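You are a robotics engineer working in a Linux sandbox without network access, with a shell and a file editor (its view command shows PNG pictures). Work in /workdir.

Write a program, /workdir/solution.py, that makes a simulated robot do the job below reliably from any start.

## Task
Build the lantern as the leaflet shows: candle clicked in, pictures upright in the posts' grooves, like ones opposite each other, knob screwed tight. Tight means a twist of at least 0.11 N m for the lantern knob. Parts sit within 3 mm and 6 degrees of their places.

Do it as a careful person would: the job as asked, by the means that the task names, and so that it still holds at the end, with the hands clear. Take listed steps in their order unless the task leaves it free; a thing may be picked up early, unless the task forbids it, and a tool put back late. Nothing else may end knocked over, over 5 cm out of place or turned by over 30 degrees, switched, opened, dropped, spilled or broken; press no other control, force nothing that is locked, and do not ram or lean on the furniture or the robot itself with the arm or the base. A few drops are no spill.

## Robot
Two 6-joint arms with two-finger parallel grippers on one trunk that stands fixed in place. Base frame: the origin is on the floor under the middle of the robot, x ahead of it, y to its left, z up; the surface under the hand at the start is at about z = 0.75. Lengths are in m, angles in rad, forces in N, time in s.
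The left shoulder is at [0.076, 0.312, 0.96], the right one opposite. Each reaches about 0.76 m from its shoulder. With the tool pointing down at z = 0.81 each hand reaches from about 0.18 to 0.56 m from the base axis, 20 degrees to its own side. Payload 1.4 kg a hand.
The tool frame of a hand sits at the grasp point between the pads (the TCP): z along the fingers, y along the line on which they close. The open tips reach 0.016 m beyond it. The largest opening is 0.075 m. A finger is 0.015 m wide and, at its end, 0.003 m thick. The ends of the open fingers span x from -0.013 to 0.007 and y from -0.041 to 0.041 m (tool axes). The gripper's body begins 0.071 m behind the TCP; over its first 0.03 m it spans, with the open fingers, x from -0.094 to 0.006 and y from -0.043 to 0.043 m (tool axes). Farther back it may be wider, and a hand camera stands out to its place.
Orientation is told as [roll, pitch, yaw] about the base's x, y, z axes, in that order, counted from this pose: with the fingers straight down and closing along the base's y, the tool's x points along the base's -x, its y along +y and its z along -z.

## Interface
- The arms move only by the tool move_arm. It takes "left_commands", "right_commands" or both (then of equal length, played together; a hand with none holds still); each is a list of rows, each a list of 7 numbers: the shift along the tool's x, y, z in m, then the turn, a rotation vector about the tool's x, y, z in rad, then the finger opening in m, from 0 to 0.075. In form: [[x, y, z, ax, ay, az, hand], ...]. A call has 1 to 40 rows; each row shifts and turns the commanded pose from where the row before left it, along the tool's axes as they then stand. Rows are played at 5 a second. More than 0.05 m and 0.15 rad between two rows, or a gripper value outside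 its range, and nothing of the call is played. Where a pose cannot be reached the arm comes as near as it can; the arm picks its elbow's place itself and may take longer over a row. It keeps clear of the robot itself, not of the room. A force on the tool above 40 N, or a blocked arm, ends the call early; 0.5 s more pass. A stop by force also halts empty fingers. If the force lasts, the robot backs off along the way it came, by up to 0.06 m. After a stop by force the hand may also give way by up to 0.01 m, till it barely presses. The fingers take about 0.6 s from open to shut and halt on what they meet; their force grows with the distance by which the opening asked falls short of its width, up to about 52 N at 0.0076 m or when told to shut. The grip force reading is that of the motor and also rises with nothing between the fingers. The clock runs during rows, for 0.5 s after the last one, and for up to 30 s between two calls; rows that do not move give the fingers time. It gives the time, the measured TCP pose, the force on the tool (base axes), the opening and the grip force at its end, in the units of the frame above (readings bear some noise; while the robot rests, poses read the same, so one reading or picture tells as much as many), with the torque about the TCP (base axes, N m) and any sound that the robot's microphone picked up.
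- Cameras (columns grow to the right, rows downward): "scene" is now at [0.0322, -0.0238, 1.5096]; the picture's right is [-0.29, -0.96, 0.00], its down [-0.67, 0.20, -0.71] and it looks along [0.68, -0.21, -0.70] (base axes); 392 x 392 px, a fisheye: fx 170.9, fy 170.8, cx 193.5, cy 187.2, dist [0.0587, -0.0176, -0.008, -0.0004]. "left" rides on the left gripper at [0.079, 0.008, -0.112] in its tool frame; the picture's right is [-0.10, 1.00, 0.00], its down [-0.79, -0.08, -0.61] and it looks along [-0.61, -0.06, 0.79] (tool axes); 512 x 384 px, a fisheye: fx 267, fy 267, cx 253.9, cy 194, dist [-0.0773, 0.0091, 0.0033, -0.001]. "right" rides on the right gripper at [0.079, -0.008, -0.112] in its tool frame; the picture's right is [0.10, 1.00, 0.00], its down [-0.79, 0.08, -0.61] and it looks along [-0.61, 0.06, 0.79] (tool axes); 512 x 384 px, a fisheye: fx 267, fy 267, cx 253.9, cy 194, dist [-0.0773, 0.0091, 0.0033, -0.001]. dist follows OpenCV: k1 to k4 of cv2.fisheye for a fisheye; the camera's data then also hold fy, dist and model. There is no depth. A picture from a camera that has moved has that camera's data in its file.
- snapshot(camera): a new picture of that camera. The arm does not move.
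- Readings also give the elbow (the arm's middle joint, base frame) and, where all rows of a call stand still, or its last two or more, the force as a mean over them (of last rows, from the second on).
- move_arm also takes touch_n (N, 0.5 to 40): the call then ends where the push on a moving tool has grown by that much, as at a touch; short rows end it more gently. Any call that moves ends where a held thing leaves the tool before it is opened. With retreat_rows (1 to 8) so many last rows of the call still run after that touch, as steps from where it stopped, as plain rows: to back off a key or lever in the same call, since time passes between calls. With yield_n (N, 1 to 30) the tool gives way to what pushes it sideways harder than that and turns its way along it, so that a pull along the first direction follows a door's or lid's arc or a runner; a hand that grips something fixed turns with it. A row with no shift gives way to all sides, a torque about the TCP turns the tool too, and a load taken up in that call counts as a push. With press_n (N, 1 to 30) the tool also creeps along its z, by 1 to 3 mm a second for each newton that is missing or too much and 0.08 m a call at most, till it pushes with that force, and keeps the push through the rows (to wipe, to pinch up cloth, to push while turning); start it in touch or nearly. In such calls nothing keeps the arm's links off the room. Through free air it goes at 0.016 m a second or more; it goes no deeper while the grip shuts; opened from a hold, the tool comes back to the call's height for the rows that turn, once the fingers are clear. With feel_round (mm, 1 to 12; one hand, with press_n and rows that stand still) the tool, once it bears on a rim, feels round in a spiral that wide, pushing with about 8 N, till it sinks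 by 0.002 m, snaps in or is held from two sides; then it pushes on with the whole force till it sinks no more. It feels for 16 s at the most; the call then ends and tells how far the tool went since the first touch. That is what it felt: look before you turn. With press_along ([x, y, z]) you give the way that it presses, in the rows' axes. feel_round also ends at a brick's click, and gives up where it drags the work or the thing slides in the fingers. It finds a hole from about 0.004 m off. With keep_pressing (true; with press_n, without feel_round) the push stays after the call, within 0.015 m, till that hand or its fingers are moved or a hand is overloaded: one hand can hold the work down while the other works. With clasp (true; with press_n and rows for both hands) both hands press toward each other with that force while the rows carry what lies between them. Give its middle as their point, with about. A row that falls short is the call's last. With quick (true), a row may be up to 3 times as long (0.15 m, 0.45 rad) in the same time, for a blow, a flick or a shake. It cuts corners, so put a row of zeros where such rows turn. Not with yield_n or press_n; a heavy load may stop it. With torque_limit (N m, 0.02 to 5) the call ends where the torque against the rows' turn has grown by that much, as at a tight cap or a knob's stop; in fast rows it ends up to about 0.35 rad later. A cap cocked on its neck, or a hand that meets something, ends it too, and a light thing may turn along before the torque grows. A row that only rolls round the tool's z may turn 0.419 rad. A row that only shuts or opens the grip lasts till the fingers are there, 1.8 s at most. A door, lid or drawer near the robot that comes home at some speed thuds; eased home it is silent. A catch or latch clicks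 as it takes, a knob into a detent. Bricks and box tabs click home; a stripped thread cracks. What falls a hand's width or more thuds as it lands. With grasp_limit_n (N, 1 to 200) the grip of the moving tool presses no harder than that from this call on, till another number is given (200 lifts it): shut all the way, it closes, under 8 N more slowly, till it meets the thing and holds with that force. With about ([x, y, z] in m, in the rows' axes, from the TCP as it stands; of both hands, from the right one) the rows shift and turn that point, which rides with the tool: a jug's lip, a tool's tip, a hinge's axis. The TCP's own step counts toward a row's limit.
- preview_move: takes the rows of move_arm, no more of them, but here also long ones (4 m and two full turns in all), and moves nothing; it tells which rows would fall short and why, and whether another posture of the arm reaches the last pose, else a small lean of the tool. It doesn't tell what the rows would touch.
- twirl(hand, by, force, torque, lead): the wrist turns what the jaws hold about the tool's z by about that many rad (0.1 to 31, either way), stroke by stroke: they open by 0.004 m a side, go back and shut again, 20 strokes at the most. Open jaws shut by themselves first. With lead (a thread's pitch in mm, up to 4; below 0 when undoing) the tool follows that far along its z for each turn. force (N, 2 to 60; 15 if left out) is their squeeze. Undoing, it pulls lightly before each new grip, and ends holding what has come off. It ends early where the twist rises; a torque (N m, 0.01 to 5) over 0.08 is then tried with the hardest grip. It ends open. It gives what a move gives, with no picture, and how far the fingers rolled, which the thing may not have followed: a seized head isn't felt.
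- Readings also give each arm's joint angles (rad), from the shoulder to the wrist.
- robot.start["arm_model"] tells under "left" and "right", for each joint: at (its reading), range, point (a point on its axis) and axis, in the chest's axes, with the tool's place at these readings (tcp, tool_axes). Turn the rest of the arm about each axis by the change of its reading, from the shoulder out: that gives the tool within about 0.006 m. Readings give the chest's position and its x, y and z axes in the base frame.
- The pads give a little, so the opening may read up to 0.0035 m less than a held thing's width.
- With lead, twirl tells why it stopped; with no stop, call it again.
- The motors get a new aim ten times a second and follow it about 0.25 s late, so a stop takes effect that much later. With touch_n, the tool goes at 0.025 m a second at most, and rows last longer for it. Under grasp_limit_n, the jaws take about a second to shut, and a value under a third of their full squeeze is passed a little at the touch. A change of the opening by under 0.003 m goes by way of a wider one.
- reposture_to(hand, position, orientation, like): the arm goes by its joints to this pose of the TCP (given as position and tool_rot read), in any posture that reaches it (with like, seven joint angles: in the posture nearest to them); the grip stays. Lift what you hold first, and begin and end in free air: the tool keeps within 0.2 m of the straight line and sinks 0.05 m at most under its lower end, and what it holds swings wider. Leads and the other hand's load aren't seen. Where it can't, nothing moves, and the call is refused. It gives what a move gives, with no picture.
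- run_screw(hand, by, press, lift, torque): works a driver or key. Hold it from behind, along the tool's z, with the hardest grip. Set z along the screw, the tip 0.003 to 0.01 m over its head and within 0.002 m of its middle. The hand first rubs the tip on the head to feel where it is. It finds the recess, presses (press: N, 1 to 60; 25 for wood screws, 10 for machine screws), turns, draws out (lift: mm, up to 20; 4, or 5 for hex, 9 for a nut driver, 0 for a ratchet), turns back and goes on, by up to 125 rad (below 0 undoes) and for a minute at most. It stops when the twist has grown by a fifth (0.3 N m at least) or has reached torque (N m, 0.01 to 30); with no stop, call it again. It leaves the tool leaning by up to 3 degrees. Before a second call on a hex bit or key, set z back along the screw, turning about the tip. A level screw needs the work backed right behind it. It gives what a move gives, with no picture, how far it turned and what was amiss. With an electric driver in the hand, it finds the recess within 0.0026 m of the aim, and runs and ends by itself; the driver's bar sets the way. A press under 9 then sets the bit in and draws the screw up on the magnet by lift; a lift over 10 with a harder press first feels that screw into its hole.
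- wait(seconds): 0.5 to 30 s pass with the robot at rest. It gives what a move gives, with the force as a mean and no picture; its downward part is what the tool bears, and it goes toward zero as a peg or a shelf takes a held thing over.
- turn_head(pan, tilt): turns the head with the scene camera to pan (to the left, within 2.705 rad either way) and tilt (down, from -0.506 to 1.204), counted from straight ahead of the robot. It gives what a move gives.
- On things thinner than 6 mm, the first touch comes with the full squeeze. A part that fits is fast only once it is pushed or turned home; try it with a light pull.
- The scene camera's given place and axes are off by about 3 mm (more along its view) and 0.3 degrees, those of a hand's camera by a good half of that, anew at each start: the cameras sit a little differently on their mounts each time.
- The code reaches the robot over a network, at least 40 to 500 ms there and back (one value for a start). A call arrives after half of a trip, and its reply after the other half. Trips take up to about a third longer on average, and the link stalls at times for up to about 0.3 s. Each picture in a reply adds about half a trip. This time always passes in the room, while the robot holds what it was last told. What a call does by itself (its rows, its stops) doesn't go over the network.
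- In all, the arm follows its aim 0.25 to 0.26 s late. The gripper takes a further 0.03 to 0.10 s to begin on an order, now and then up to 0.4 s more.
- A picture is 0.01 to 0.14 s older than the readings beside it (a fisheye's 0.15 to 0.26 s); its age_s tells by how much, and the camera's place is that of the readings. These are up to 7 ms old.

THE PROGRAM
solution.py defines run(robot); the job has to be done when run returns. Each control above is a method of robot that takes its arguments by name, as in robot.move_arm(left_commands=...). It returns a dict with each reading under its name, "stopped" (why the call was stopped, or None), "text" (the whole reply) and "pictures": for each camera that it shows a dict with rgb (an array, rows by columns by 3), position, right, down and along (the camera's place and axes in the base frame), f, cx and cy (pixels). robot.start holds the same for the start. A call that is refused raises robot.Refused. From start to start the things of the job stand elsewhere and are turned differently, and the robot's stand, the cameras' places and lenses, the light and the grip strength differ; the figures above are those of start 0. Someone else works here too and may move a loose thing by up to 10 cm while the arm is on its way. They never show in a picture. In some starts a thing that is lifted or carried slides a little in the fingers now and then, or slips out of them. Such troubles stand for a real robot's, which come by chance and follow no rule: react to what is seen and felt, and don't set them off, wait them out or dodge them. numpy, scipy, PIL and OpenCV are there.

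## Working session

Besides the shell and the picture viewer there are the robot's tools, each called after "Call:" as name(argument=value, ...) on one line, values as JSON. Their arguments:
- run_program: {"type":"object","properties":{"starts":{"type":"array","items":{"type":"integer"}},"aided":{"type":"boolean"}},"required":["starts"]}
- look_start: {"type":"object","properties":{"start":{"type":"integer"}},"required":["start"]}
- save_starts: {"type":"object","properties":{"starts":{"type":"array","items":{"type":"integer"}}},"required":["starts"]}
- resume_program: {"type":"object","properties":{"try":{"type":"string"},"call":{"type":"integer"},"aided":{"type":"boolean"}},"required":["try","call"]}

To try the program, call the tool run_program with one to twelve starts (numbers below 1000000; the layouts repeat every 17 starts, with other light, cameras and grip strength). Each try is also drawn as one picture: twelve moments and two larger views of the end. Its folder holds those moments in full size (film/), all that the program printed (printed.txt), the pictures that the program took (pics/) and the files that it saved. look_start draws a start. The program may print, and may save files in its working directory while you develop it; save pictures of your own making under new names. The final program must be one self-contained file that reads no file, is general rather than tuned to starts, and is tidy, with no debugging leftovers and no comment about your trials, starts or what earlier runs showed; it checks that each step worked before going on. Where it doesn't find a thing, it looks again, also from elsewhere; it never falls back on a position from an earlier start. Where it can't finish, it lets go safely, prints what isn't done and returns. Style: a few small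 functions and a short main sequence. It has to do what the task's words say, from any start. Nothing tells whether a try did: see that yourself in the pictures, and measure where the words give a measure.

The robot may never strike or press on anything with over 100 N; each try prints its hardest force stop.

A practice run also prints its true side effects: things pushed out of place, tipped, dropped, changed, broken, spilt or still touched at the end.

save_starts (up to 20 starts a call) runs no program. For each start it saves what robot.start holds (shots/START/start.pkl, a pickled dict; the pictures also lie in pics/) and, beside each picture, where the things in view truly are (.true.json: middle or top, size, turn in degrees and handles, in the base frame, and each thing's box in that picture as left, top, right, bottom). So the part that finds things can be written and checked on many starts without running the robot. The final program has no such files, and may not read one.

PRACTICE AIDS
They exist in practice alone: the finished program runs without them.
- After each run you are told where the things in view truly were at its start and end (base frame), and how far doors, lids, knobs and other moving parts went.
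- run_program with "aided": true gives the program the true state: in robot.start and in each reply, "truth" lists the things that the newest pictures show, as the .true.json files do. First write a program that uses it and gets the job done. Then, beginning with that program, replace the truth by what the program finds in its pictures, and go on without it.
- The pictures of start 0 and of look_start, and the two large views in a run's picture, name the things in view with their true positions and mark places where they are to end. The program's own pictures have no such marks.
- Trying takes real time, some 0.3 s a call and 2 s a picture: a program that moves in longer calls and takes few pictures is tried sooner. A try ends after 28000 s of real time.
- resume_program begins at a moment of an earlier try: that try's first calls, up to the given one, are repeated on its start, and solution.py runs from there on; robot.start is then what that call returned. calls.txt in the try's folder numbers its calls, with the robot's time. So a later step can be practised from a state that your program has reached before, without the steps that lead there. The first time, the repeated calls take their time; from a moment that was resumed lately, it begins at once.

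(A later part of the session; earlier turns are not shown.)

Call:
run_program(starts=[96,97,98,99,103,104,105,107,110,111,119,123])

```text
start 96: the program ran to its end; ended at 1614 s after 759 calls; force stops 0; side effects: none; picture: runs/035_start96/film.png
truly, at the start (base frame, m): lantern base middle [0.548, 0.008, 0.765], turned -70.0 degrees; lantern post middle [0.404, 0.146, 0.819], turned -91.0 degrees; lantern post middle [0.456, 0.145, 0.819], turned 89.0 degrees; lantern post middle [0.508, 0.144, 0.819], turned -1.0 degrees; lantern post middle [0.56, 0.143, 0.819], turned 179.0 degrees; blossom panel middle [0.405, 0.271, 0.806], turned -91.0 degrees; fish panel middle [0.457, 0.27, 0.806], turned -91.0 degrees; blossom panel middle [0.561, 0.268, 0.806], turned -91.0 degrees; fish panel middle [0.509, 0.269, 0.806], turned -91.0 degrees; top frame middle [0.39, -0.207, 0.798], turned -82.0 degrees; large roof middle [0.55, -0.193, 0.772], turned -82.0 degrees; small roof middle [0.531, -0.344, 0.769], turned -153.0 degrees; plastic candle middle [0.37, 0.244, 0.782], turned -76.0 degrees; lantern knob middle [0.38, -0.405, 0.773], turned -28.0 degrees; lantern parts rack middle [0.506, 0.229, 0.76], turned -91.0 degrees; lantern parts tray middle [0.485, -0.263, 0.755], turned -82.0 degrees
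truly, at the end (base frame, m): lantern base middle [0.364, 0.005, 0.765], turned -91.0 degrees; lantern post middle [0.318, 0.052, 0.822], turned -91.0 degrees; lantern post middle [0.317, -0.04, 0.822], turned -1.0 degrees; lantern post middle [0.41, 0.05, 0.822], turned 178.0 degrees; blossom panel middle [0.364, 0.051, 0.822], turned -2.0 degrees; fish panel middle [0.318, 0.006, 0.822], turned -92.0 degrees; top frame middle [0.364, 0.005, 0.917], turned -1.0 degrees; large roof middle [0.363, 0.005, 0.903], turned -1.0 degrees; small roof middle [0.363, 0.005, 0.936], turned -91.0 degrees; lantern knob middle [0.364, 0.005, 0.97], turned 70.0 degrees; red plug middle [0.38, -0.518, 0.756], turned 90.0 degrees; yellow plug middle [0.422, -0.533, 0.756], turned 90.0 degrees; blue plug middle [0.464, -0.503, 0.756], turned 90.0 degrees
the left arm was stopped: stopped in row 16 (left hand): the held thing left the tool; the commanded pose is now the measured one
the right arm was stopped: out of reach
the left arm was stopped: out of reach
The knob is tight at a twist of 0.36 N m.
The lantern is built.

start 97: the program ran to its end; ended at 1610 s after 873 calls; force stops 0; side effects: none; picture: runs/035_start97/film.png
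truly, at the start (base frame, m): lantern base middle [0.388, -0.1, 0.765], turned -65.0 degrees; lantern post middle [0.346, 0.044, 0.819], turned -89.0 degrees; lantern post middle [0.398, 0.045, 0.819], turned 91.0 degrees; lantern post middle [0.45, 0.045, 0.819], turned 1.0 degrees; lantern post middle [0.502, 0.046, 0.819], turned -179.0 degrees; blossom panel middle [0.343, 0.169, 0.806], turned -89.0 degrees; fish panel middle [0.395, 0.17, 0.806], turned -89.0 degrees; blossom panel middle [0.499, 0.171, 0.806], turned -89.0 degrees; fish panel middle [0.447, 0.17, 0.806], turned -89.0 degrees; top frame middle [0.367, -0.296, 0.798], turned -95.0 degrees; large roof middle [0.526, -0.319, 0.772], turned -95.0 degrees; small roof middle [0.48, -0.454, 0.769], turned -12.0 degrees; plastic candle middle [0.517, -0.053, 0.776], turned -60.0 degrees; lantern knob middle [0.564, -0.506, 0.773], turned -46.0 degrees; lantern parts tray middle [0.447, -0.372, 0.755], turned -95.0 degrees; lantern parts rack middle [0.445, 0.13, 0.76], turned -89.0 degrees
truly, at the end (base frame, m): lantern base middle [0.308, -0.066, 0.765], turned -10.0 degrees; lantern post middle [0.271, -0.012, 0.822], turned -101.0 degrees; lantern post middle [0.254, -0.102, 0.822], turned -10.0 degrees; lantern post middle [0.361, -0.029, 0.822], turned 169.0 degrees; blossom panel middle [0.316, -0.02, 0.822], turned -11.0 degrees; fish panel middle [0.263, -0.057, 0.822], turned -101.0 degrees; top frame middle [0.308, -0.066, 0.917], turned -11.0 degrees; large roof middle [0.308, -0.065, 0.903], turned -11.0 degrees; small roof middle [0.308, -0.065, 0.936], turned 79.0 degrees; lantern knob middle [0.308, -0.066, 0.97], turned 72.0 degrees; red plug middle [0.33, -0.618, 0.756],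 turned 90.0 degrees; yellow plug middle [0.372, -0.633, 0.756], turned 90.0 degrees; blue plug middle [0.414, -0.603, 0.756], turned 90.0 degrees; lantern parts tray middle [0.447, -0.372, 0.755], turned -95.0 degrees
The knob is tight at a twist of 0.34 N m.
The lantern is built.

start 98: the program ran to its end; ended at 1458 s after 798 calls; force stops 0; side effects: none; picture: runs/035_start98/film.png
truly, at the start (base frame, m): lantern base middle [0.403, -0.046, 0.765], turned 116.0 degrees; lantern post middle [0.354, 0.087, 0.819], turned -88.0 degrees; lantern post middle [0.406, 0.089, 0.819], turned 92.0 degrees; lantern post middle [0.458, 0.09, 0.819], turned 2.0 degrees; lantern post middle [0.51, 0.092, 0.819], turned -178.0 degrees; blossom panel middle [0.349, 0.212, 0.806], turned -88.0 degrees; fish panel middle [0.401, 0.214, 0.806], turned -88.0 degrees; blossom panel middle [0.505, 0.217, 0.806], turned -88.0 degrees; fish panel middle [0.453, 0.215, 0.806], turned -88.0 degrees; top frame middle [0.343, -0.274, 0.798], turned -83.0 degrees; large roof middle [0.504, -0.262, 0.772], turned -83.0 degrees; small roof middle [0.522, -0.411, 0.769], turned -83.0 degrees; plastic candle middle [0.559, -0.018, 0.776], turned -64.0 degrees; lantern knob middle [0.367, -0.17, 0.769], turned 18.0 degrees; lantern parts tray middle [0.438, -0.331, 0.755], turned -83.0 degrees; lantern parts rack middle [0.452, 0.175, 0.76], turned -88.0 degrees
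truly, at the end (base frame, m): lantern base middle [0.309, -0.017, 0.765], turned 80.0 degrees; lantern post middle [0.272, 0.036, 0.822], turned -101.0 degrees; lantern post middle [0.255, -0.054, 0.822], turned -11.0 degrees; lantern post middle [0.362, 0.02, 0.822], turned 169.0 degrees; blossom panel middle [0.317, 0.028, 0.822], turned -11.0 degrees; fish panel middle [0.264, -0.008, 0.822], turned -101.0 degrees; top frame middle [0.309, -0.017, 0.917], turned -11.0 degrees; large roof middle [0.309, -0.017, 0.903], turned -11.0 degrees; small roof middle [0.309, -0.017, 0.936], turned -11.0 degrees; lantern knob middle [0.309, -0.017, 0.97], turned 88.0 degrees; red plug middle [0.33, -0.568, 0.756], turned 90.0 degrees; yellow plug middle [0.372, -0.583, 0.756], turned 90.0 degrees; blue plug middle [0.414, -0.553, 0.756], turned 90.0 degrees; lantern parts tray middle [0.437, -0.327, 0.755], turned -83.0 degrees
The knob is tight at a twist of 0.44 N m.
The lantern is built.

start 99: the program ran to its end; ended at 1539 s after 787 calls; force stops 0; side effects: none; picture: runs/035_start99/film.png
truly, at the start (base frame, m): lantern base middle [0.36, -0.105, 0.765], turned 112.0 degrees; lantern post middle [0.345, 0.035, 0.819], turned -90.0 degrees; lantern post middle [0.397, 0.035, 0.819], turned 90.0 degrees; lantern post middle [0.449, 0.035, 0.819], turned 0.0 degrees; lantern post middle [0.501, 0.035, 0.819], turned -180.0 degrees; blossom panel middle [0.343, 0.16, 0.806], turned -90.0 degrees; fish panel middle [0.395, 0.16, 0.806], turned -90.0 degrees; blossom panel middle [0.499, 0.16, 0.806], turned -90.0 degrees; fish panel middle [0.447, 0.16, 0.806], turned -90.0 degrees; top frame middle [0.363, -0.312, 0.798], turned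 -90.0 degrees; large roof middle [0.524, -0.32, 0.772], turned -90.0 degrees; small roof middle [0.524, -0.47, 0.769], turned -90.0 degrees; plastic candle middle [0.604, 0.061, 0.776], turned 96.0 degrees; lantern knob middle [0.403, -0.427, 0.773], turned 73.0 degrees; lantern parts rack middle [0.445, 0.12, 0.76], turned -90.0 degrees; lantern parts tray middle [0.45, -0.38, 0.755], turned -90.0 degrees
truly, at the end (base frame, m): lantern base middle [0.316, -0.071, 0.765], turned 80.0 degrees; lantern post middle [0.37, -0.034, 0.822], turned 169.0 degrees; lantern post middle [0.262, -0.108, 0.822], turned -10.0 degrees; lantern post middle [0.279, -0.017, 0.822], turned -101.0 degrees; blossom panel middle [0.27, -0.063, 0.822], turned -101.0 degrees; fish panel middle [0.325, -0.026, 0.822], turned -11.0 degrees; top frame middle [0.316, -0.071, 0.917], turned -11.0 degrees; large roof middle [0.315, -0.071, 0.903], turned -11.0 degrees; small roof middle [0.316, -0.071, 0.936], turned -11.0 degrees; lantern knob middle [0.316, -0.071, 0.97], turned 171.0 degrees; red plug middle [0.33, -0.618, 0.756], turned 90.0 degrees; yellow plug middle [0.372, -0.633, 0.756], turned 90.0 degrees; blue plug middle [0.414, -0.603, 0.756], turned 90.0 degrees; lantern parts tray middle [0.45, -0.38, 0.755], turned -90.0 degrees
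truly, parts that move: slide switch slides from 0 (shut) to 14 (open) mm: 0 at the start, 0 to 0 on the way, 0 at the end
the knob is not where it was
The knob is tight at a twist of 0.41 N m.
The lantern is built.

start 103: the program ran to its end; ended at 1498 s after 819 calls; force stops 0; side effects: none; picture: runs/035_start103/film.png
truly, at the start (base frame, m): lantern base middle [0.355, -0.03, 0.765], turned 79.0 degrees; lantern post middle [0.308, 0.147, 0.819], turned -91.0 degrees; lantern post middle [0.36, 0.147, 0.819], turned 89.0 degrees; lantern post middle [0.412, 0.146, 0.819], turned -1.0 degrees; lantern post middle [0.464, 0.145, 0.819], turned 179.0 degrees; blossom panel middle [0.308, 0.272, 0.806], turned -91.0 degrees; fish panel middle [0.36, 0.272, 0.806], turned -91.0 degrees; blossom panel middle [0.464, 0.27, 0.806], turned -91.0 degrees; fish panel middle [0.412, 0.271, 0.806], turned -91.0 degrees; top frame middle [0.318, -0.254, 0.798], turned -167.0 degrees; large roof middle [0.474, -0.22, 0.772], turned -90.0 degrees; small roof middle [0.474, -0.37, 0.769], turned -90.0 degrees; plastic candle middle [0.232, 0.179, 0.776], turned -180.0 degrees; lantern knob middle [0.262, -0.362, 0.773], turned -116.0 degrees; lantern parts tray middle [0.4, -0.28, 0.755], turned -90.0 degrees; lantern parts rack middle [0.409, 0.231, 0.76], turned -91.0 degrees
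truly, at the end (base frame, m): lantern base middle [0.302, 0.037, 0.765], turned 89.0 degrees; lantern post middle [0.348, 0.082, 0.822], turned 179.0 degrees; lantern post middle [0.255, -0.008, 0.822], turned -1.0 degrees; lantern post middle [0.256, 0.084, 0.822], turned -91.0 degrees; blossom panel middle [0.256, 0.039, 0.822], turned -92.0 degrees; fish panel middle [0.303, 0.083, 0.822], turned -2.0 degrees; top frame middle [0.302, 0.037, 0.917], turned -91.0 degrees; large roof middle [0.301, 0.037, 0.903], turned -2.0 degrees; small roof middle [0.301, 0.037, 0.936], turned -2.0 degrees; lantern knob middle [0.302, 0.037, 0.97], turned 78.0 degrees; red plug middle [0.28, -0.518, 0.756], turned 90.0 degrees; yellow plug middle [0.322, -0.533, 0.756], turned 90.0 degrees; blue plug middle [0.364, -0.503, 0.756], turned 90.0 degrees; circuit board middle [0.49, -0.73, 0.783], turned -90.0 degrees; lantern parts tray middle [0.4, -0.28, 0.755], turned -90.0 degrees
truly, parts that move: slide switch slides from 0 (shut) to 14 (open) mm: 0 at the start, 0 to 0 on the way, 0 at the end
The knob is tight at a twist of 0.39 N m.
The lantern is built.

start 104: the program ran to its end; ended at 1709 s after 761 calls; force stops 0; side effects: none; picture: runs/035_start104/film.png
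truly, at the start (base frame, m): lantern base middle [0.346, -0.16, 0.765], turned 27.0 degrees; lantern post middle [0.34, 0.003, 0.819], turned -93.0 degrees; lantern post middle [0.392, 0.0, 0.819], turned 87.0 degrees; lantern post middle [0.444, -0.003, 0.819], turned -3.0 degrees; lantern post middle [0.496, -0.006, 0.819], turned 177.0 degrees; blossom panel middle [0.346, 0.128, 0.806], turned -93.0 degrees; fish panel middle [0.398, 0.125, 0.806], turned -93.0 degrees; blossom panel middle [0.502, 0.119, 0.806], turned -93.0 degrees; fish panel middle [0.45, 0.122, 0.806], turned -93.0 degrees; top frame middle [0.369, -0.399, 0.798], turned -80.0 degrees; large roof middle [0.524, -0.37, 0.772], turned -90.0 degrees; small roof middle [0.524, -0.52, 0.769], turned -90.0 degrees; plastic candle middle [0.515, -0.116, 0.776], turned 95.0 degrees; lantern knob middle [0.268, -0.343, 0.769], turned -109.0 degrees; lantern parts tray middle [0.45, -0.43, 0.755], turned -90.0 degrees; lantern parts rack middle [0.445, 0.082, 0.76], turned -93.0 degrees
truly, at the end (base frame, m): lantern base middle [0.313, -0.113, 0.765], turned 80.0 degrees; lantern post middle [0.367, -0.076, 0.822], turned 169.0 degrees; lantern post middle [0.259, -0.15, 0.822], turned -10.0 degrees; lantern post middle [0.276, -0.059, 0.822], turned -101.0 degrees; blossom panel middle [0.268, -0.104, 0.822], turned -101.0 degrees; fish panel middle [0.321, -0.068, 0.822], turned -11.0 degrees; top frame middle [0.313, -0.113, 0.917], turned -11.0 degrees; large roof middle [0.313, -0.113, 0.903], turned -11.0 degrees; small roof middle [0.313, -0.113, 0.936], turned -11.0 degrees; lantern knob middle [0.313, -0.113, 0.97], turned 46.0 degrees; red plug middle [0.33, -0.668, 0.756],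 turned 90.0 degrees; yellow plug middle [0.372, -0.683, 0.756], turned 90.0 degrees; blue plug middle [0.414, -0.653, 0.756], turned 90.0 degrees; lantern parts tray middle [0.45, -0.43, 0.755], turned -90.0 degrees
truly, parts that move: slide switch slides from 0 (shut) to 14 (open) mm: 0 at the start, 0 to 0 on the way, 0 at the end
the left arm was stopped: out of reach
The knob is tight at a twist of 0.41 N m.
The lantern is built.

start 105: the program ran to its end; ended at 1607 s after 747 calls; force stops 0; side effects: none; picture: runs/035_start105/film.png
truly, at the start (base frame, m): lantern base middle [0.404, -0.109, 0.765], turned 64.0 degrees; lantern post middle [0.383, 0.041, 0.819], turned -92.0 degrees; lantern post middle [0.436, 0.039, 0.819], turned 88.0 degrees; lantern post middle [0.487, 0.038, 0.819], turned -2.0 degrees; lantern post middle [0.539, 0.036, 0.819], turned 178.0 degrees; blossom panel middle [0.386, 0.166, 0.806], turned -92.0 degrees; fish panel middle [0.438, 0.164, 0.806], turned -92.0 degrees; blossom panel middle [0.542, 0.161, 0.806], turned -92.0 degrees; fish panel middle [0.49, 0.162, 0.806], turned -92.0 degrees; top frame middle [0.399, -0.306, 0.798], turned -89.0 degrees; large roof middle [0.56, -0.31, 0.772], turned -89.0 degrees; small roof middle [0.564, -0.46, 0.769], turned -89.0 degrees; plastic candle middle [0.493, 0.253, 0.779], turned 76.0 degrees; lantern knob middle [0.38, -0.51, 0.773], turned 59.0 degrees; lantern parts tray middle [0.488, -0.372, 0.755], turned -89.0 degrees; lantern parts rack middle [0.486, 0.123, 0.76], turned -92.0 degrees
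truly, at the end (base frame, m): lantern base middle [0.359, -0.073, 0.765], turned 80.0 degrees; lantern post middle [0.323, -0.019, 0.822], turned -101.0 degrees; lantern post middle [0.306, -0.11, 0.822], turned -10.0 degrees; lantern post middle [0.413, -0.036, 0.822], turned 169.0 degrees; blossom panel middle [0.369, -0.028, 0.822], turned -11.0 degrees; fish panel middle [0.314, -0.064, 0.822], turned -101.0 degrees; top frame middle [0.359, -0.073, 0.917], turned -11.0 degrees; large roof middle [0.36, -0.073, 0.903], turned -11.0 degrees; small roof middle [0.36, -0.073, 0.936], turned -11.0 degrees; lantern knob middle [0.359, -0.073, 0.97], turned 164.0 degrees; red plug middle [0.38, -0.618, 0.756], turned 90.0 degrees; yellow plug middle [0.422, -0.633, 0.756], turned 90.0 degrees; blue plug middle [0.464, -0.603, 0.756], turned 90.0 degrees; lantern parts tray middle [0.488, -0.372, 0.755], turned -89.0 degrees
The knob is tight at a twist of 0.32 N m.
The lantern is built.

start 107: the program ran to its end; ended at 1922 s after 847 calls; force stops 0; side effects: none; picture: runs/035_start107/film.png
truly, at the start (base frame, m): lantern base middle [0.343, -0.16, 0.765], turned 33.0 degrees; lantern post middle [0.284, -0.005, 0.819], turned -93.0 degrees; lantern post middle [0.336, -0.008, 0.819], turned 87.0 degrees; lantern post middle [0.388, -0.011, 0.819], turned -3.0 degrees; lantern post middle [0.44, -0.014, 0.819], turned 177.0 degrees; blossom panel middle [0.289, 0.119, 0.806], turned -93.0 degrees; fish panel middle [0.341, 0.117, 0.806], turned -93.0 degrees; blossom panel middle [0.444, 0.111, 0.806], turned -93.0 degrees; fish panel middle [0.392, 0.114, 0.806], turned -93.0 degrees; top frame middle [0.293, -0.36,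 0.798], turned -90.0 degrees; large roof middle [0.454, -0.367, 0.772], turned -90.0 degrees; small roof middle [0.455, -0.517, 0.769], turned -90.0 degrees; plastic candle middle [0.489, -0.004, 0.782], turned -130.0 degrees; lantern knob middle [0.581, -0.496, 0.769], turned -134.0 degrees; lantern parts tray middle [0.381, -0.428, 0.755], turned -90.0 degrees; lantern parts rack middle [0.388, 0.074, 0.76], turned -93.0 degrees
truly, at the end (base frame, m): lantern base middle [0.277, -0.139, 0.765], turned 70.0 degrees; lantern post middle [0.25, -0.08, 0.822], turned -111.0 degrees; lantern post middle [0.336, -0.112, 0.822], turned 159.0 degrees; lantern post middle [0.217, -0.166, 0.822], turned -20.0 degrees; blossom panel middle [0.233, -0.123, 0.822], turned -111.0 degrees; fish panel middle [0.293, -0.096, 0.822], turned -21.0 degrees; top frame middle [0.277, -0.139, 0.917], turned 69.0 degrees; large roof middle [0.277, -0.139, 0.903], turned -21.0 degrees; small roof middle [0.277, -0.139, 0.936], turned -21.0 degrees; lantern knob middle [0.277, -0.139, 0.97], turned -19.0 degrees; red plug middle [0.28, -0.668, 0.756], turned 90.0 degrees; yellow plug middle [0.322, -0.683, 0.756], turned 90.0 degrees; blue plug middle [0.364, -0.653, 0.756], turned 90.0 degrees; lantern parts tray middle [0.381, -0.428, 0.755], turned -90.0 degrees
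truly, parts that move: slide switch slides from 0 (shut) to 14 (open) mm: 0 at the start, 0 to 0 on the way, 0 at the end
The knob is tight at a twist of 0.34 N m.
The lantern is built.

start 110: the program ran to its end; ended at 1087 s after 627 calls; force stops 0; side effects: none; picture: runs/035_start110/film.png
truly, at the start (base frame, m): lantern base middle [0.445, -0.001, 0.765], turned -85.0 degrees; lantern post middle [0.435, 0.144, 0.819], turned -93.0 degrees; lantern post middle [0.487, 0.142, 0.819], turned 87.0 degrees; lantern post middle [0.539, 0.139, 0.819], turned -3.0 degrees; lantern post middle [0.59, 0.137, 0.819], turned 177.0 degrees; blossom panel middle [0.439, 0.269, 0.806], turned -93.0 degrees; fish panel middle [0.491, 0.267, 0.806], turned -93.0 degrees; blossom panel middle [0.595, 0.262, 0.806], turned -93.0 degrees; fish panel middle [0.543, 0.264, 0.806], turned -93.0 degrees; top frame middle [0.441, -0.185, 0.798], turned -92.0 degrees; large roof middle [0.602, -0.197, 0.772], turned -92.0 degrees; small roof middle [0.598, -0.347, 0.769], turned -92.0 degrees; plastic candle middle [0.597, 0.05, 0.776], turned 145.0 degrees; lantern knob middle [0.477, -0.37, 0.773], turned -148.0 degrees; red plug middle [0.43, -0.518, 0.756], turned 90.0 degrees; yellow plug middle [0.472, -0.533, 0.756], turned 90.0 degrees
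truly, at the end (base frame, m): lantern base middle [0.412, 0.019, 0.765], turned -80.0 degrees; lantern post middle [0.45, 0.072, 0.822], turned -170.0 degrees; lantern post middle [0.374, -0.034, 0.822], turned 9.0 degrees; lantern post middle [0.359, 0.057, 0.822], turned -81.0 degrees; blossom panel middle [0.366, 0.012, 0.822], turned -81.0 degrees; fish panel middle [0.405, 0.065, 0.822], turned 9.0 degrees; top frame middle [0.412, 0.019, 0.917], turned -81.0 degrees; large roof middle [0.412, 0.019, 0.903], turned -81.0 degrees; small roof middle [0.412, 0.019, 0.936], turned -81.0 degrees; lantern knob middle [0.472, -0.321, 0.768], turned -113.0 degrees; red plug middle [0.43, -0.518, 0.756], turned 90.0 degrees; yellow plug middle [0.472, -0.533, 0.756], turned 90.0 degrees; blue plug middle [0.514, -0.503, 0.756], turned 90.0 degrees
truly, parts that move: slide switch slides from 0 (shut) to 14 (open) mm: 0 at the start, 0 to 0 on the way, 0 at the end
the right arm was stopped: stopped in row 8 (right hand): the held thing left the tool; the commanded pose is now the measured one
no grip takes the knob to its place
there is no room for the knob
no grip takes the knob to its place
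no grip takes the knob to its place
no grip takes the knob to its place
Stopped, as the knob is not in its place. Not done: screw knob

start 111: the program ran to its end; ended at 1564 s after 776 calls; force stops 0; side effects: none; picture: runs/035_start111/film.png
truly, at the start (base frame, m): lantern base middle [0.561, -0.014, 0.765], turned 38.0 degrees; lantern post middle [0.395, 0.135, 0.819], turned -90.0 degrees; lantern post middle [0.447, 0.135, 0.819], turned 90.0 degrees; lantern post middle [0.499, 0.135, 0.819], turned 0.0 degrees; lantern post middle [0.551, 0.135, 0.819], turned -180.0 degrees; blossom panel middle [0.393, 0.26, 0.806], turned -90.0 degrees; fish panel middle [0.445, 0.26, 0.806], turned -90.0 degrees; blossom panel middle [0.549, 0.26, 0.806], turned -90.0 degrees; fish panel middle [0.497, 0.26, 0.806], turned -90.0 degrees; top frame middle [0.37, 0.01, 0.794], turned -30.0 degrees; large roof middle [0.574, -0.22, 0.772], turned -90.0 degrees; small roof middle [0.574, -0.37, 0.769], turned -90.0 degrees; plastic candle middle [0.311, 0.249, 0.776], turned -149.0 degrees; lantern knob middle [0.373, -0.169, 0.773], turned 128.0 degrees; red plug middle [0.38, -0.518, 0.756], turned 90.0 degrees; yellow plug middle [0.422, -0.533, 0.756], turned 90.0 degrees
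truly, at the end (base frame, m): lantern base middle [0.364, -0.009, 0.765], turned 89.0 degrees; lantern post middle [0.41, 0.036, 0.822], turned 179.0 degrees; lantern post middle [0.317, -0.054, 0.822], turned -1.0 degrees; lantern post middle [0.318, 0.038, 0.822], turned -91.0 degrees; blossom panel middle [0.317, -0.008, 0.822], turned -91.0 degrees; fish panel middle [0.365, 0.037, 0.822], turned -1.0 degrees; top frame middle [0.363, -0.009, 0.917], turned -91.0 degrees; large roof middle [0.363, -0.009, 0.903], turned -92.0 degrees; small roof middle [0.364, -0.009, 0.936], turned -92.0 degrees; lantern knob middle [0.363, -0.009, 0.97], turned 146.0 degrees; red plug middle [0.38, -0.518, 0.756], turned 90.0 degrees; yellow plug middle [0.422, -0.533, 0.756], turned 90.0 degrees; blue plug middle [0.464, -0.503, 0.756], turned 90.0 degrees
truly, parts that move: slide switch slides from 0 (shut) to 14 (open) mm: 0 at the start, 0 to 0 on the way, 0 at the end
The knob is tight at a twist of 0.38 N m.
The lantern is built.

start 119: the program ran to its end; ended at 1312 s after 724 calls; force stops 0; side effects: none; picture: runs/035_start119/film.png
truly, at the start (base frame, m): lantern base middle [0.566, -0.003, 0.765], turned 171.0 degrees; lantern post middle [0.445, 0.135, 0.819], turned -90.0 degrees; lantern post middle [0.497, 0.135, 0.819], turned 90.0 degrees; lantern post middle [0.549, 0.135, 0.819], turned 0.0 degrees; lantern post middle [0.601, 0.135, 0.819], turned -180.0 degrees; blossom panel middle [0.443, 0.26, 0.806], turned -90.0 degrees; fish panel middle [0.495, 0.26, 0.806], turned -90.0 degrees; blossom panel middle [0.599, 0.26, 0.806], turned -90.0 degrees; fish panel middle [0.547, 0.26, 0.806], turned -90.0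 degrees; top frame middle [0.439, -0.24, 0.798], turned -3.0 degrees; large roof middle [0.611, -0.202, 0.772], turned -94.0 degrees; small roof middle [0.57, -0.336, 0.769], turned -93.0 degrees; plastic candle middle [0.365, 0.174, 0.776], turned -104.0 degrees; lantern knob middle [0.476, -0.389, 0.773], turned 86.0 degrees; lantern parts tray middle [0.533, -0.257, 0.755], turned -94.0 degrees
truly, at the end (base frame, m): lantern base middle [0.412, 0.005, 0.765], turned -170.0 degrees; lantern post middle [0.45, 0.058, 0.822], turned -170.0 degrees; lantern post middle [0.374, -0.048, 0.822], turned 10.0 degrees; lantern post middle [0.359, 0.043, 0.822], turned -81.0 degrees; blossom panel middle [0.367, -0.002, 0.822], turned -81.0 degrees; fish panel middle [0.405, 0.051, 0.822], turned 9.0 degrees; top frame middle [0.412, 0.005, 0.917], turned 9.0 degrees; large roof middle [0.412, 0.005, 0.903], turned -81.0 degrees; small roof middle [0.412, 0.005, 0.936], turned -81.0 degrees; lantern knob middle [0.412, 0.005, 0.97], turned 158.0 degrees; red plug middle [0.43, -0.518, 0.756], turned 90.0 degrees; yellow plug middle [0.472, -0.533, 0.756], turned 90.0 degrees; blue plug middle [0.514, -0.503, 0.756], turned 90.0 degrees
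The knob is tight at a twist of 0.35 N m.
The lantern is built.

start 123: the program ran to its end; ended at 1561 s after 827 calls; force stops 0; side effects: none; picture: runs/035_start123/film.png
truly, at the start (base frame, m): lantern base middle [0.448, -0.022, 0.765], turned -85.0 degrees; lantern post middle [0.317, 0.141, 0.819], turned -83.0 degrees; lantern post middle [0.368, 0.147, 0.819], turned 97.0 degrees; lantern post middle [0.42, 0.153, 0.819], turned 7.0 degrees; lantern post middle [0.471, 0.16, 0.819], turned -173.0 degrees; blossom panel middle [0.3, 0.265, 0.806], turned -83.0 degrees; fish panel middle [0.352, 0.271, 0.806], turned -83.0 degrees; blossom panel middle [0.455, 0.283, 0.806], turned -83.0 degrees; fish panel middle [0.403, 0.277, 0.806], turned -83.0 degrees; top frame middle [0.318, -0.198, 0.798], turned -91.0 degrees; large roof middle [0.479, -0.209, 0.772], turned -91.0 degrees; small roof middle [0.424, -0.361, 0.769], turned 79.0 degrees; plastic candle middle [0.334, -0.061, 0.776], turned 29.0 degrees; lantern knob middle [0.227, -0.063, 0.769], turned 10.0 degrees; lantern parts rack middle [0.406, 0.237, 0.76], turned -83.0 degrees; lantern parts tray middle [0.404, -0.268, 0.755], turned -91.0 degrees
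truly, at the end (base frame, m): lantern base middle [0.338, 0.013, 0.765], turned -81.0 degrees; blossom panel middle [0.292, 0.006, 0.822], turned -81.0 degrees; large roof middle [0.338, 0.012, 0.903], turned -81.0 degrees; small roof middle [0.337, 0.013, 0.936], turned 99.0 degrees; lantern knob middle [0.338, 0.013, 0.97], turned 151.0 degrees; red plug middle [0.28, -0.518, 0.756], turned 90.0 degrees; yellow plug middle [0.322, -0.533, 0.756], turned 90.0 degrees; blue plug middle [0.364, -0.503, 0.756], turned 90.0 degrees; circuit board middle [0.49, -0.73, 0.783], turned -90.0 degrees; lantern parts tray middle [0.404, -0.268, 0.755], turned -91.0 degrees
The knob is tight at a twist of 0.31 N m.
The lantern is built.
```

```bash
cd /workdir; ls runs/035_start110 runs/035_start110/film; tail -5 runs/035_start110/calls.txt; grep -n -i 'stop\|left the' runs/035_start110/calls.txt | head; python3 - <<'E'
import cv2,numpy as np,glob,json
ims=[]
for s in (96,97,98,99,103,104,105,107,110,111,119,123):
    P=sorted(glob.glob(f'runs/035_start{s}/pics/*_[lr]*.png'),key=lambda f:int(f.split('/')[-1].split('_')[0]))
    im=cv2.imread(P[-1])[::-1,::-1].copy();g=130/np.median(im[200:380,100:400].mean(2));im=np.clip(im*min(g,1.8),0,255).astype(np.uint8)
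    cv2.putText(im,str(s),(5,20),0,0.7,(0,255,255),2);ims.append(im[:,30:-30])
cv2.imwrite('dev/a.png',np.vstack([np.hstack(ims[i:i+4]) for i in (0,4,8)]))
E
```

```text
runs/035_start110:
calls.txt
film
film.png
pics
printed.txt
solution.py

runs/035_start110/film:
00_0s.png
01_46s.png
02_81s.png
03_131s.png
04_182s.png
05_262s.png
06_370s.png
07_512s.png
08_704s.png
09_824s.png
10_965s.png
11_1087s.png
623 1080.1 s move_arm
624 1080.9 s reposture_to
625 1081.0 s snapshot
626 1086.5 s move_arm
627 1087.4 s reposture_to
```

View /workdir/dev/a.png

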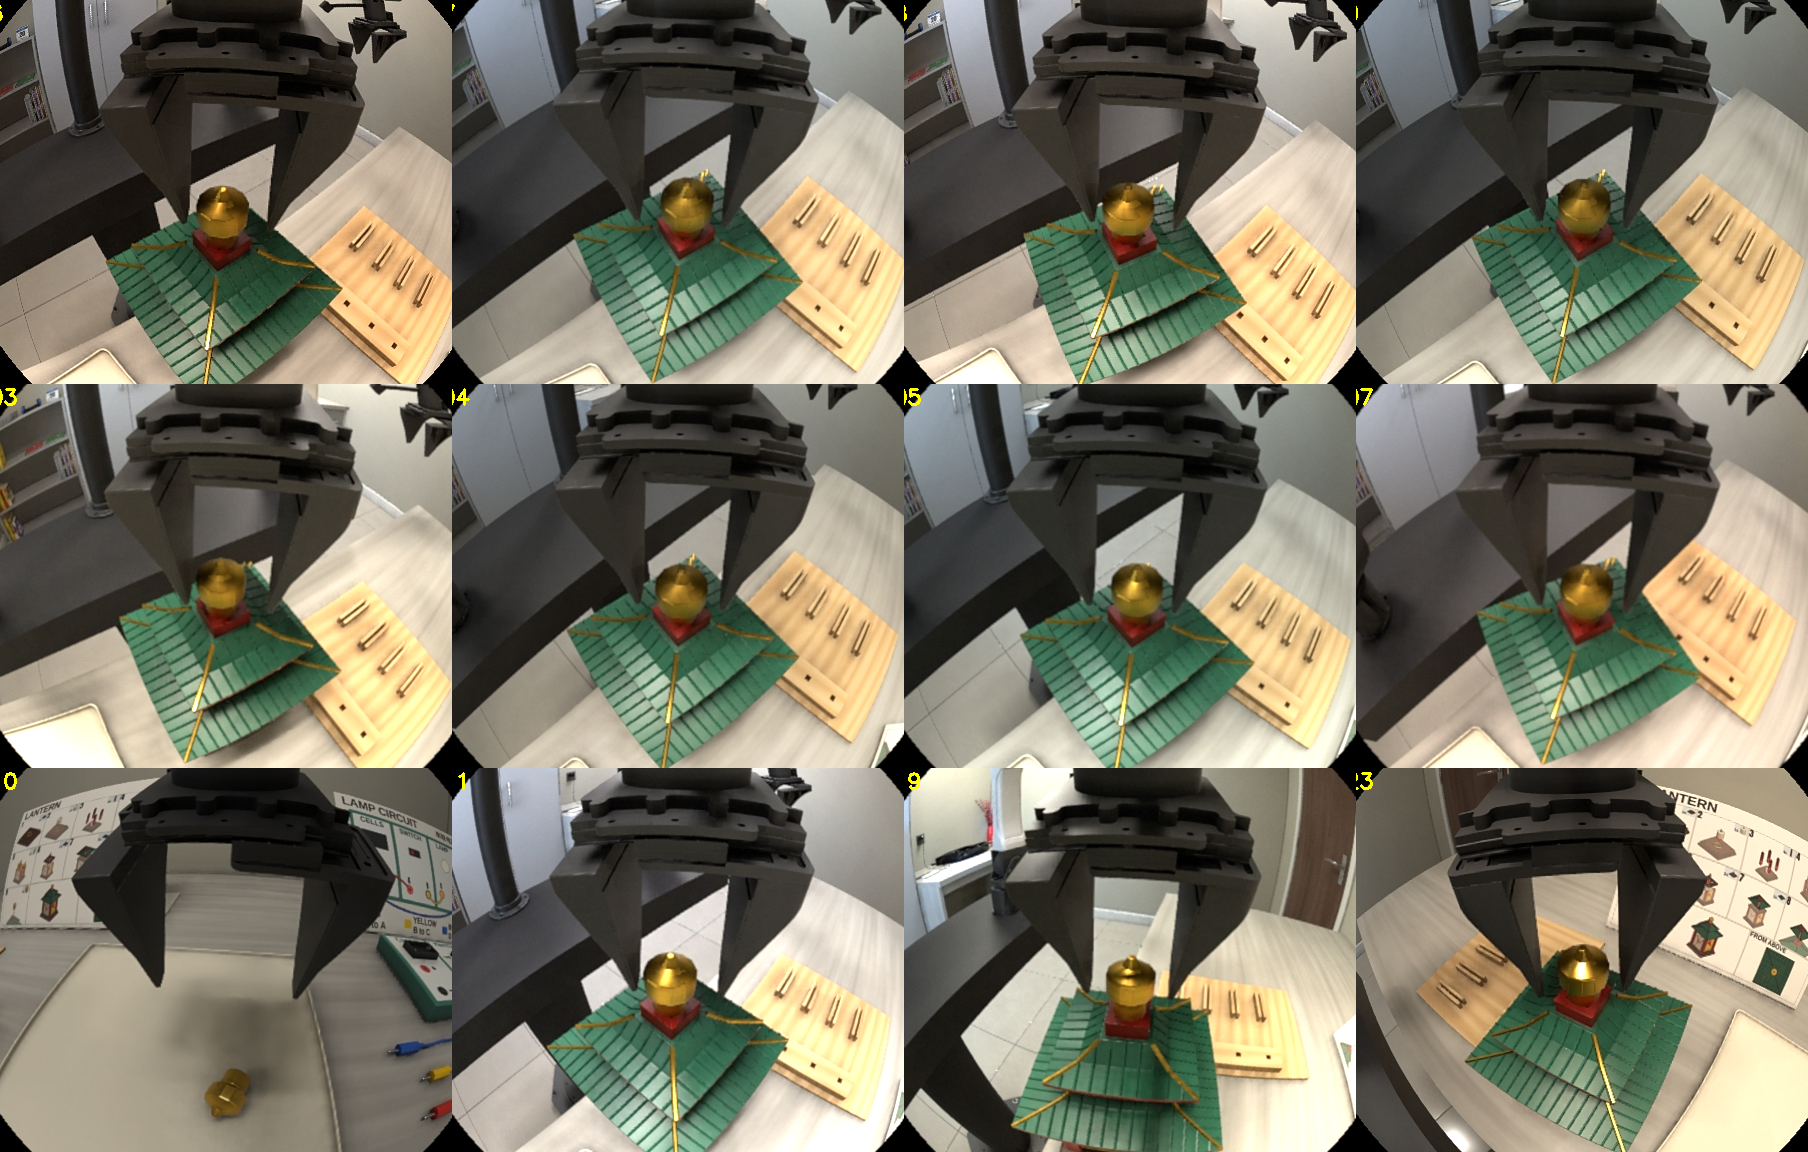

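```bash
cd /workdir; cmp solution.py dev/solution_v8.py && echo same; wc solution.py src/*; ls
```

```text
same
  1667  11308  89587 solution.py
   130    667   4335 src/a_geometry.py
   151   1277   9340 src/b_shapes.py
   100    705   5561 src/c_view.py
   181   1140   9657 src/d_world.py
   174   1103   9118 src/e_arm.py
   284   1964  16302 src/f_bench.py
   479   3405  26291 src/g_build.py
   168   1047   8983 src/h_job.py
  3334  22616 179174 total
dev
pics
runs
shots
solution.py
src
start0
```

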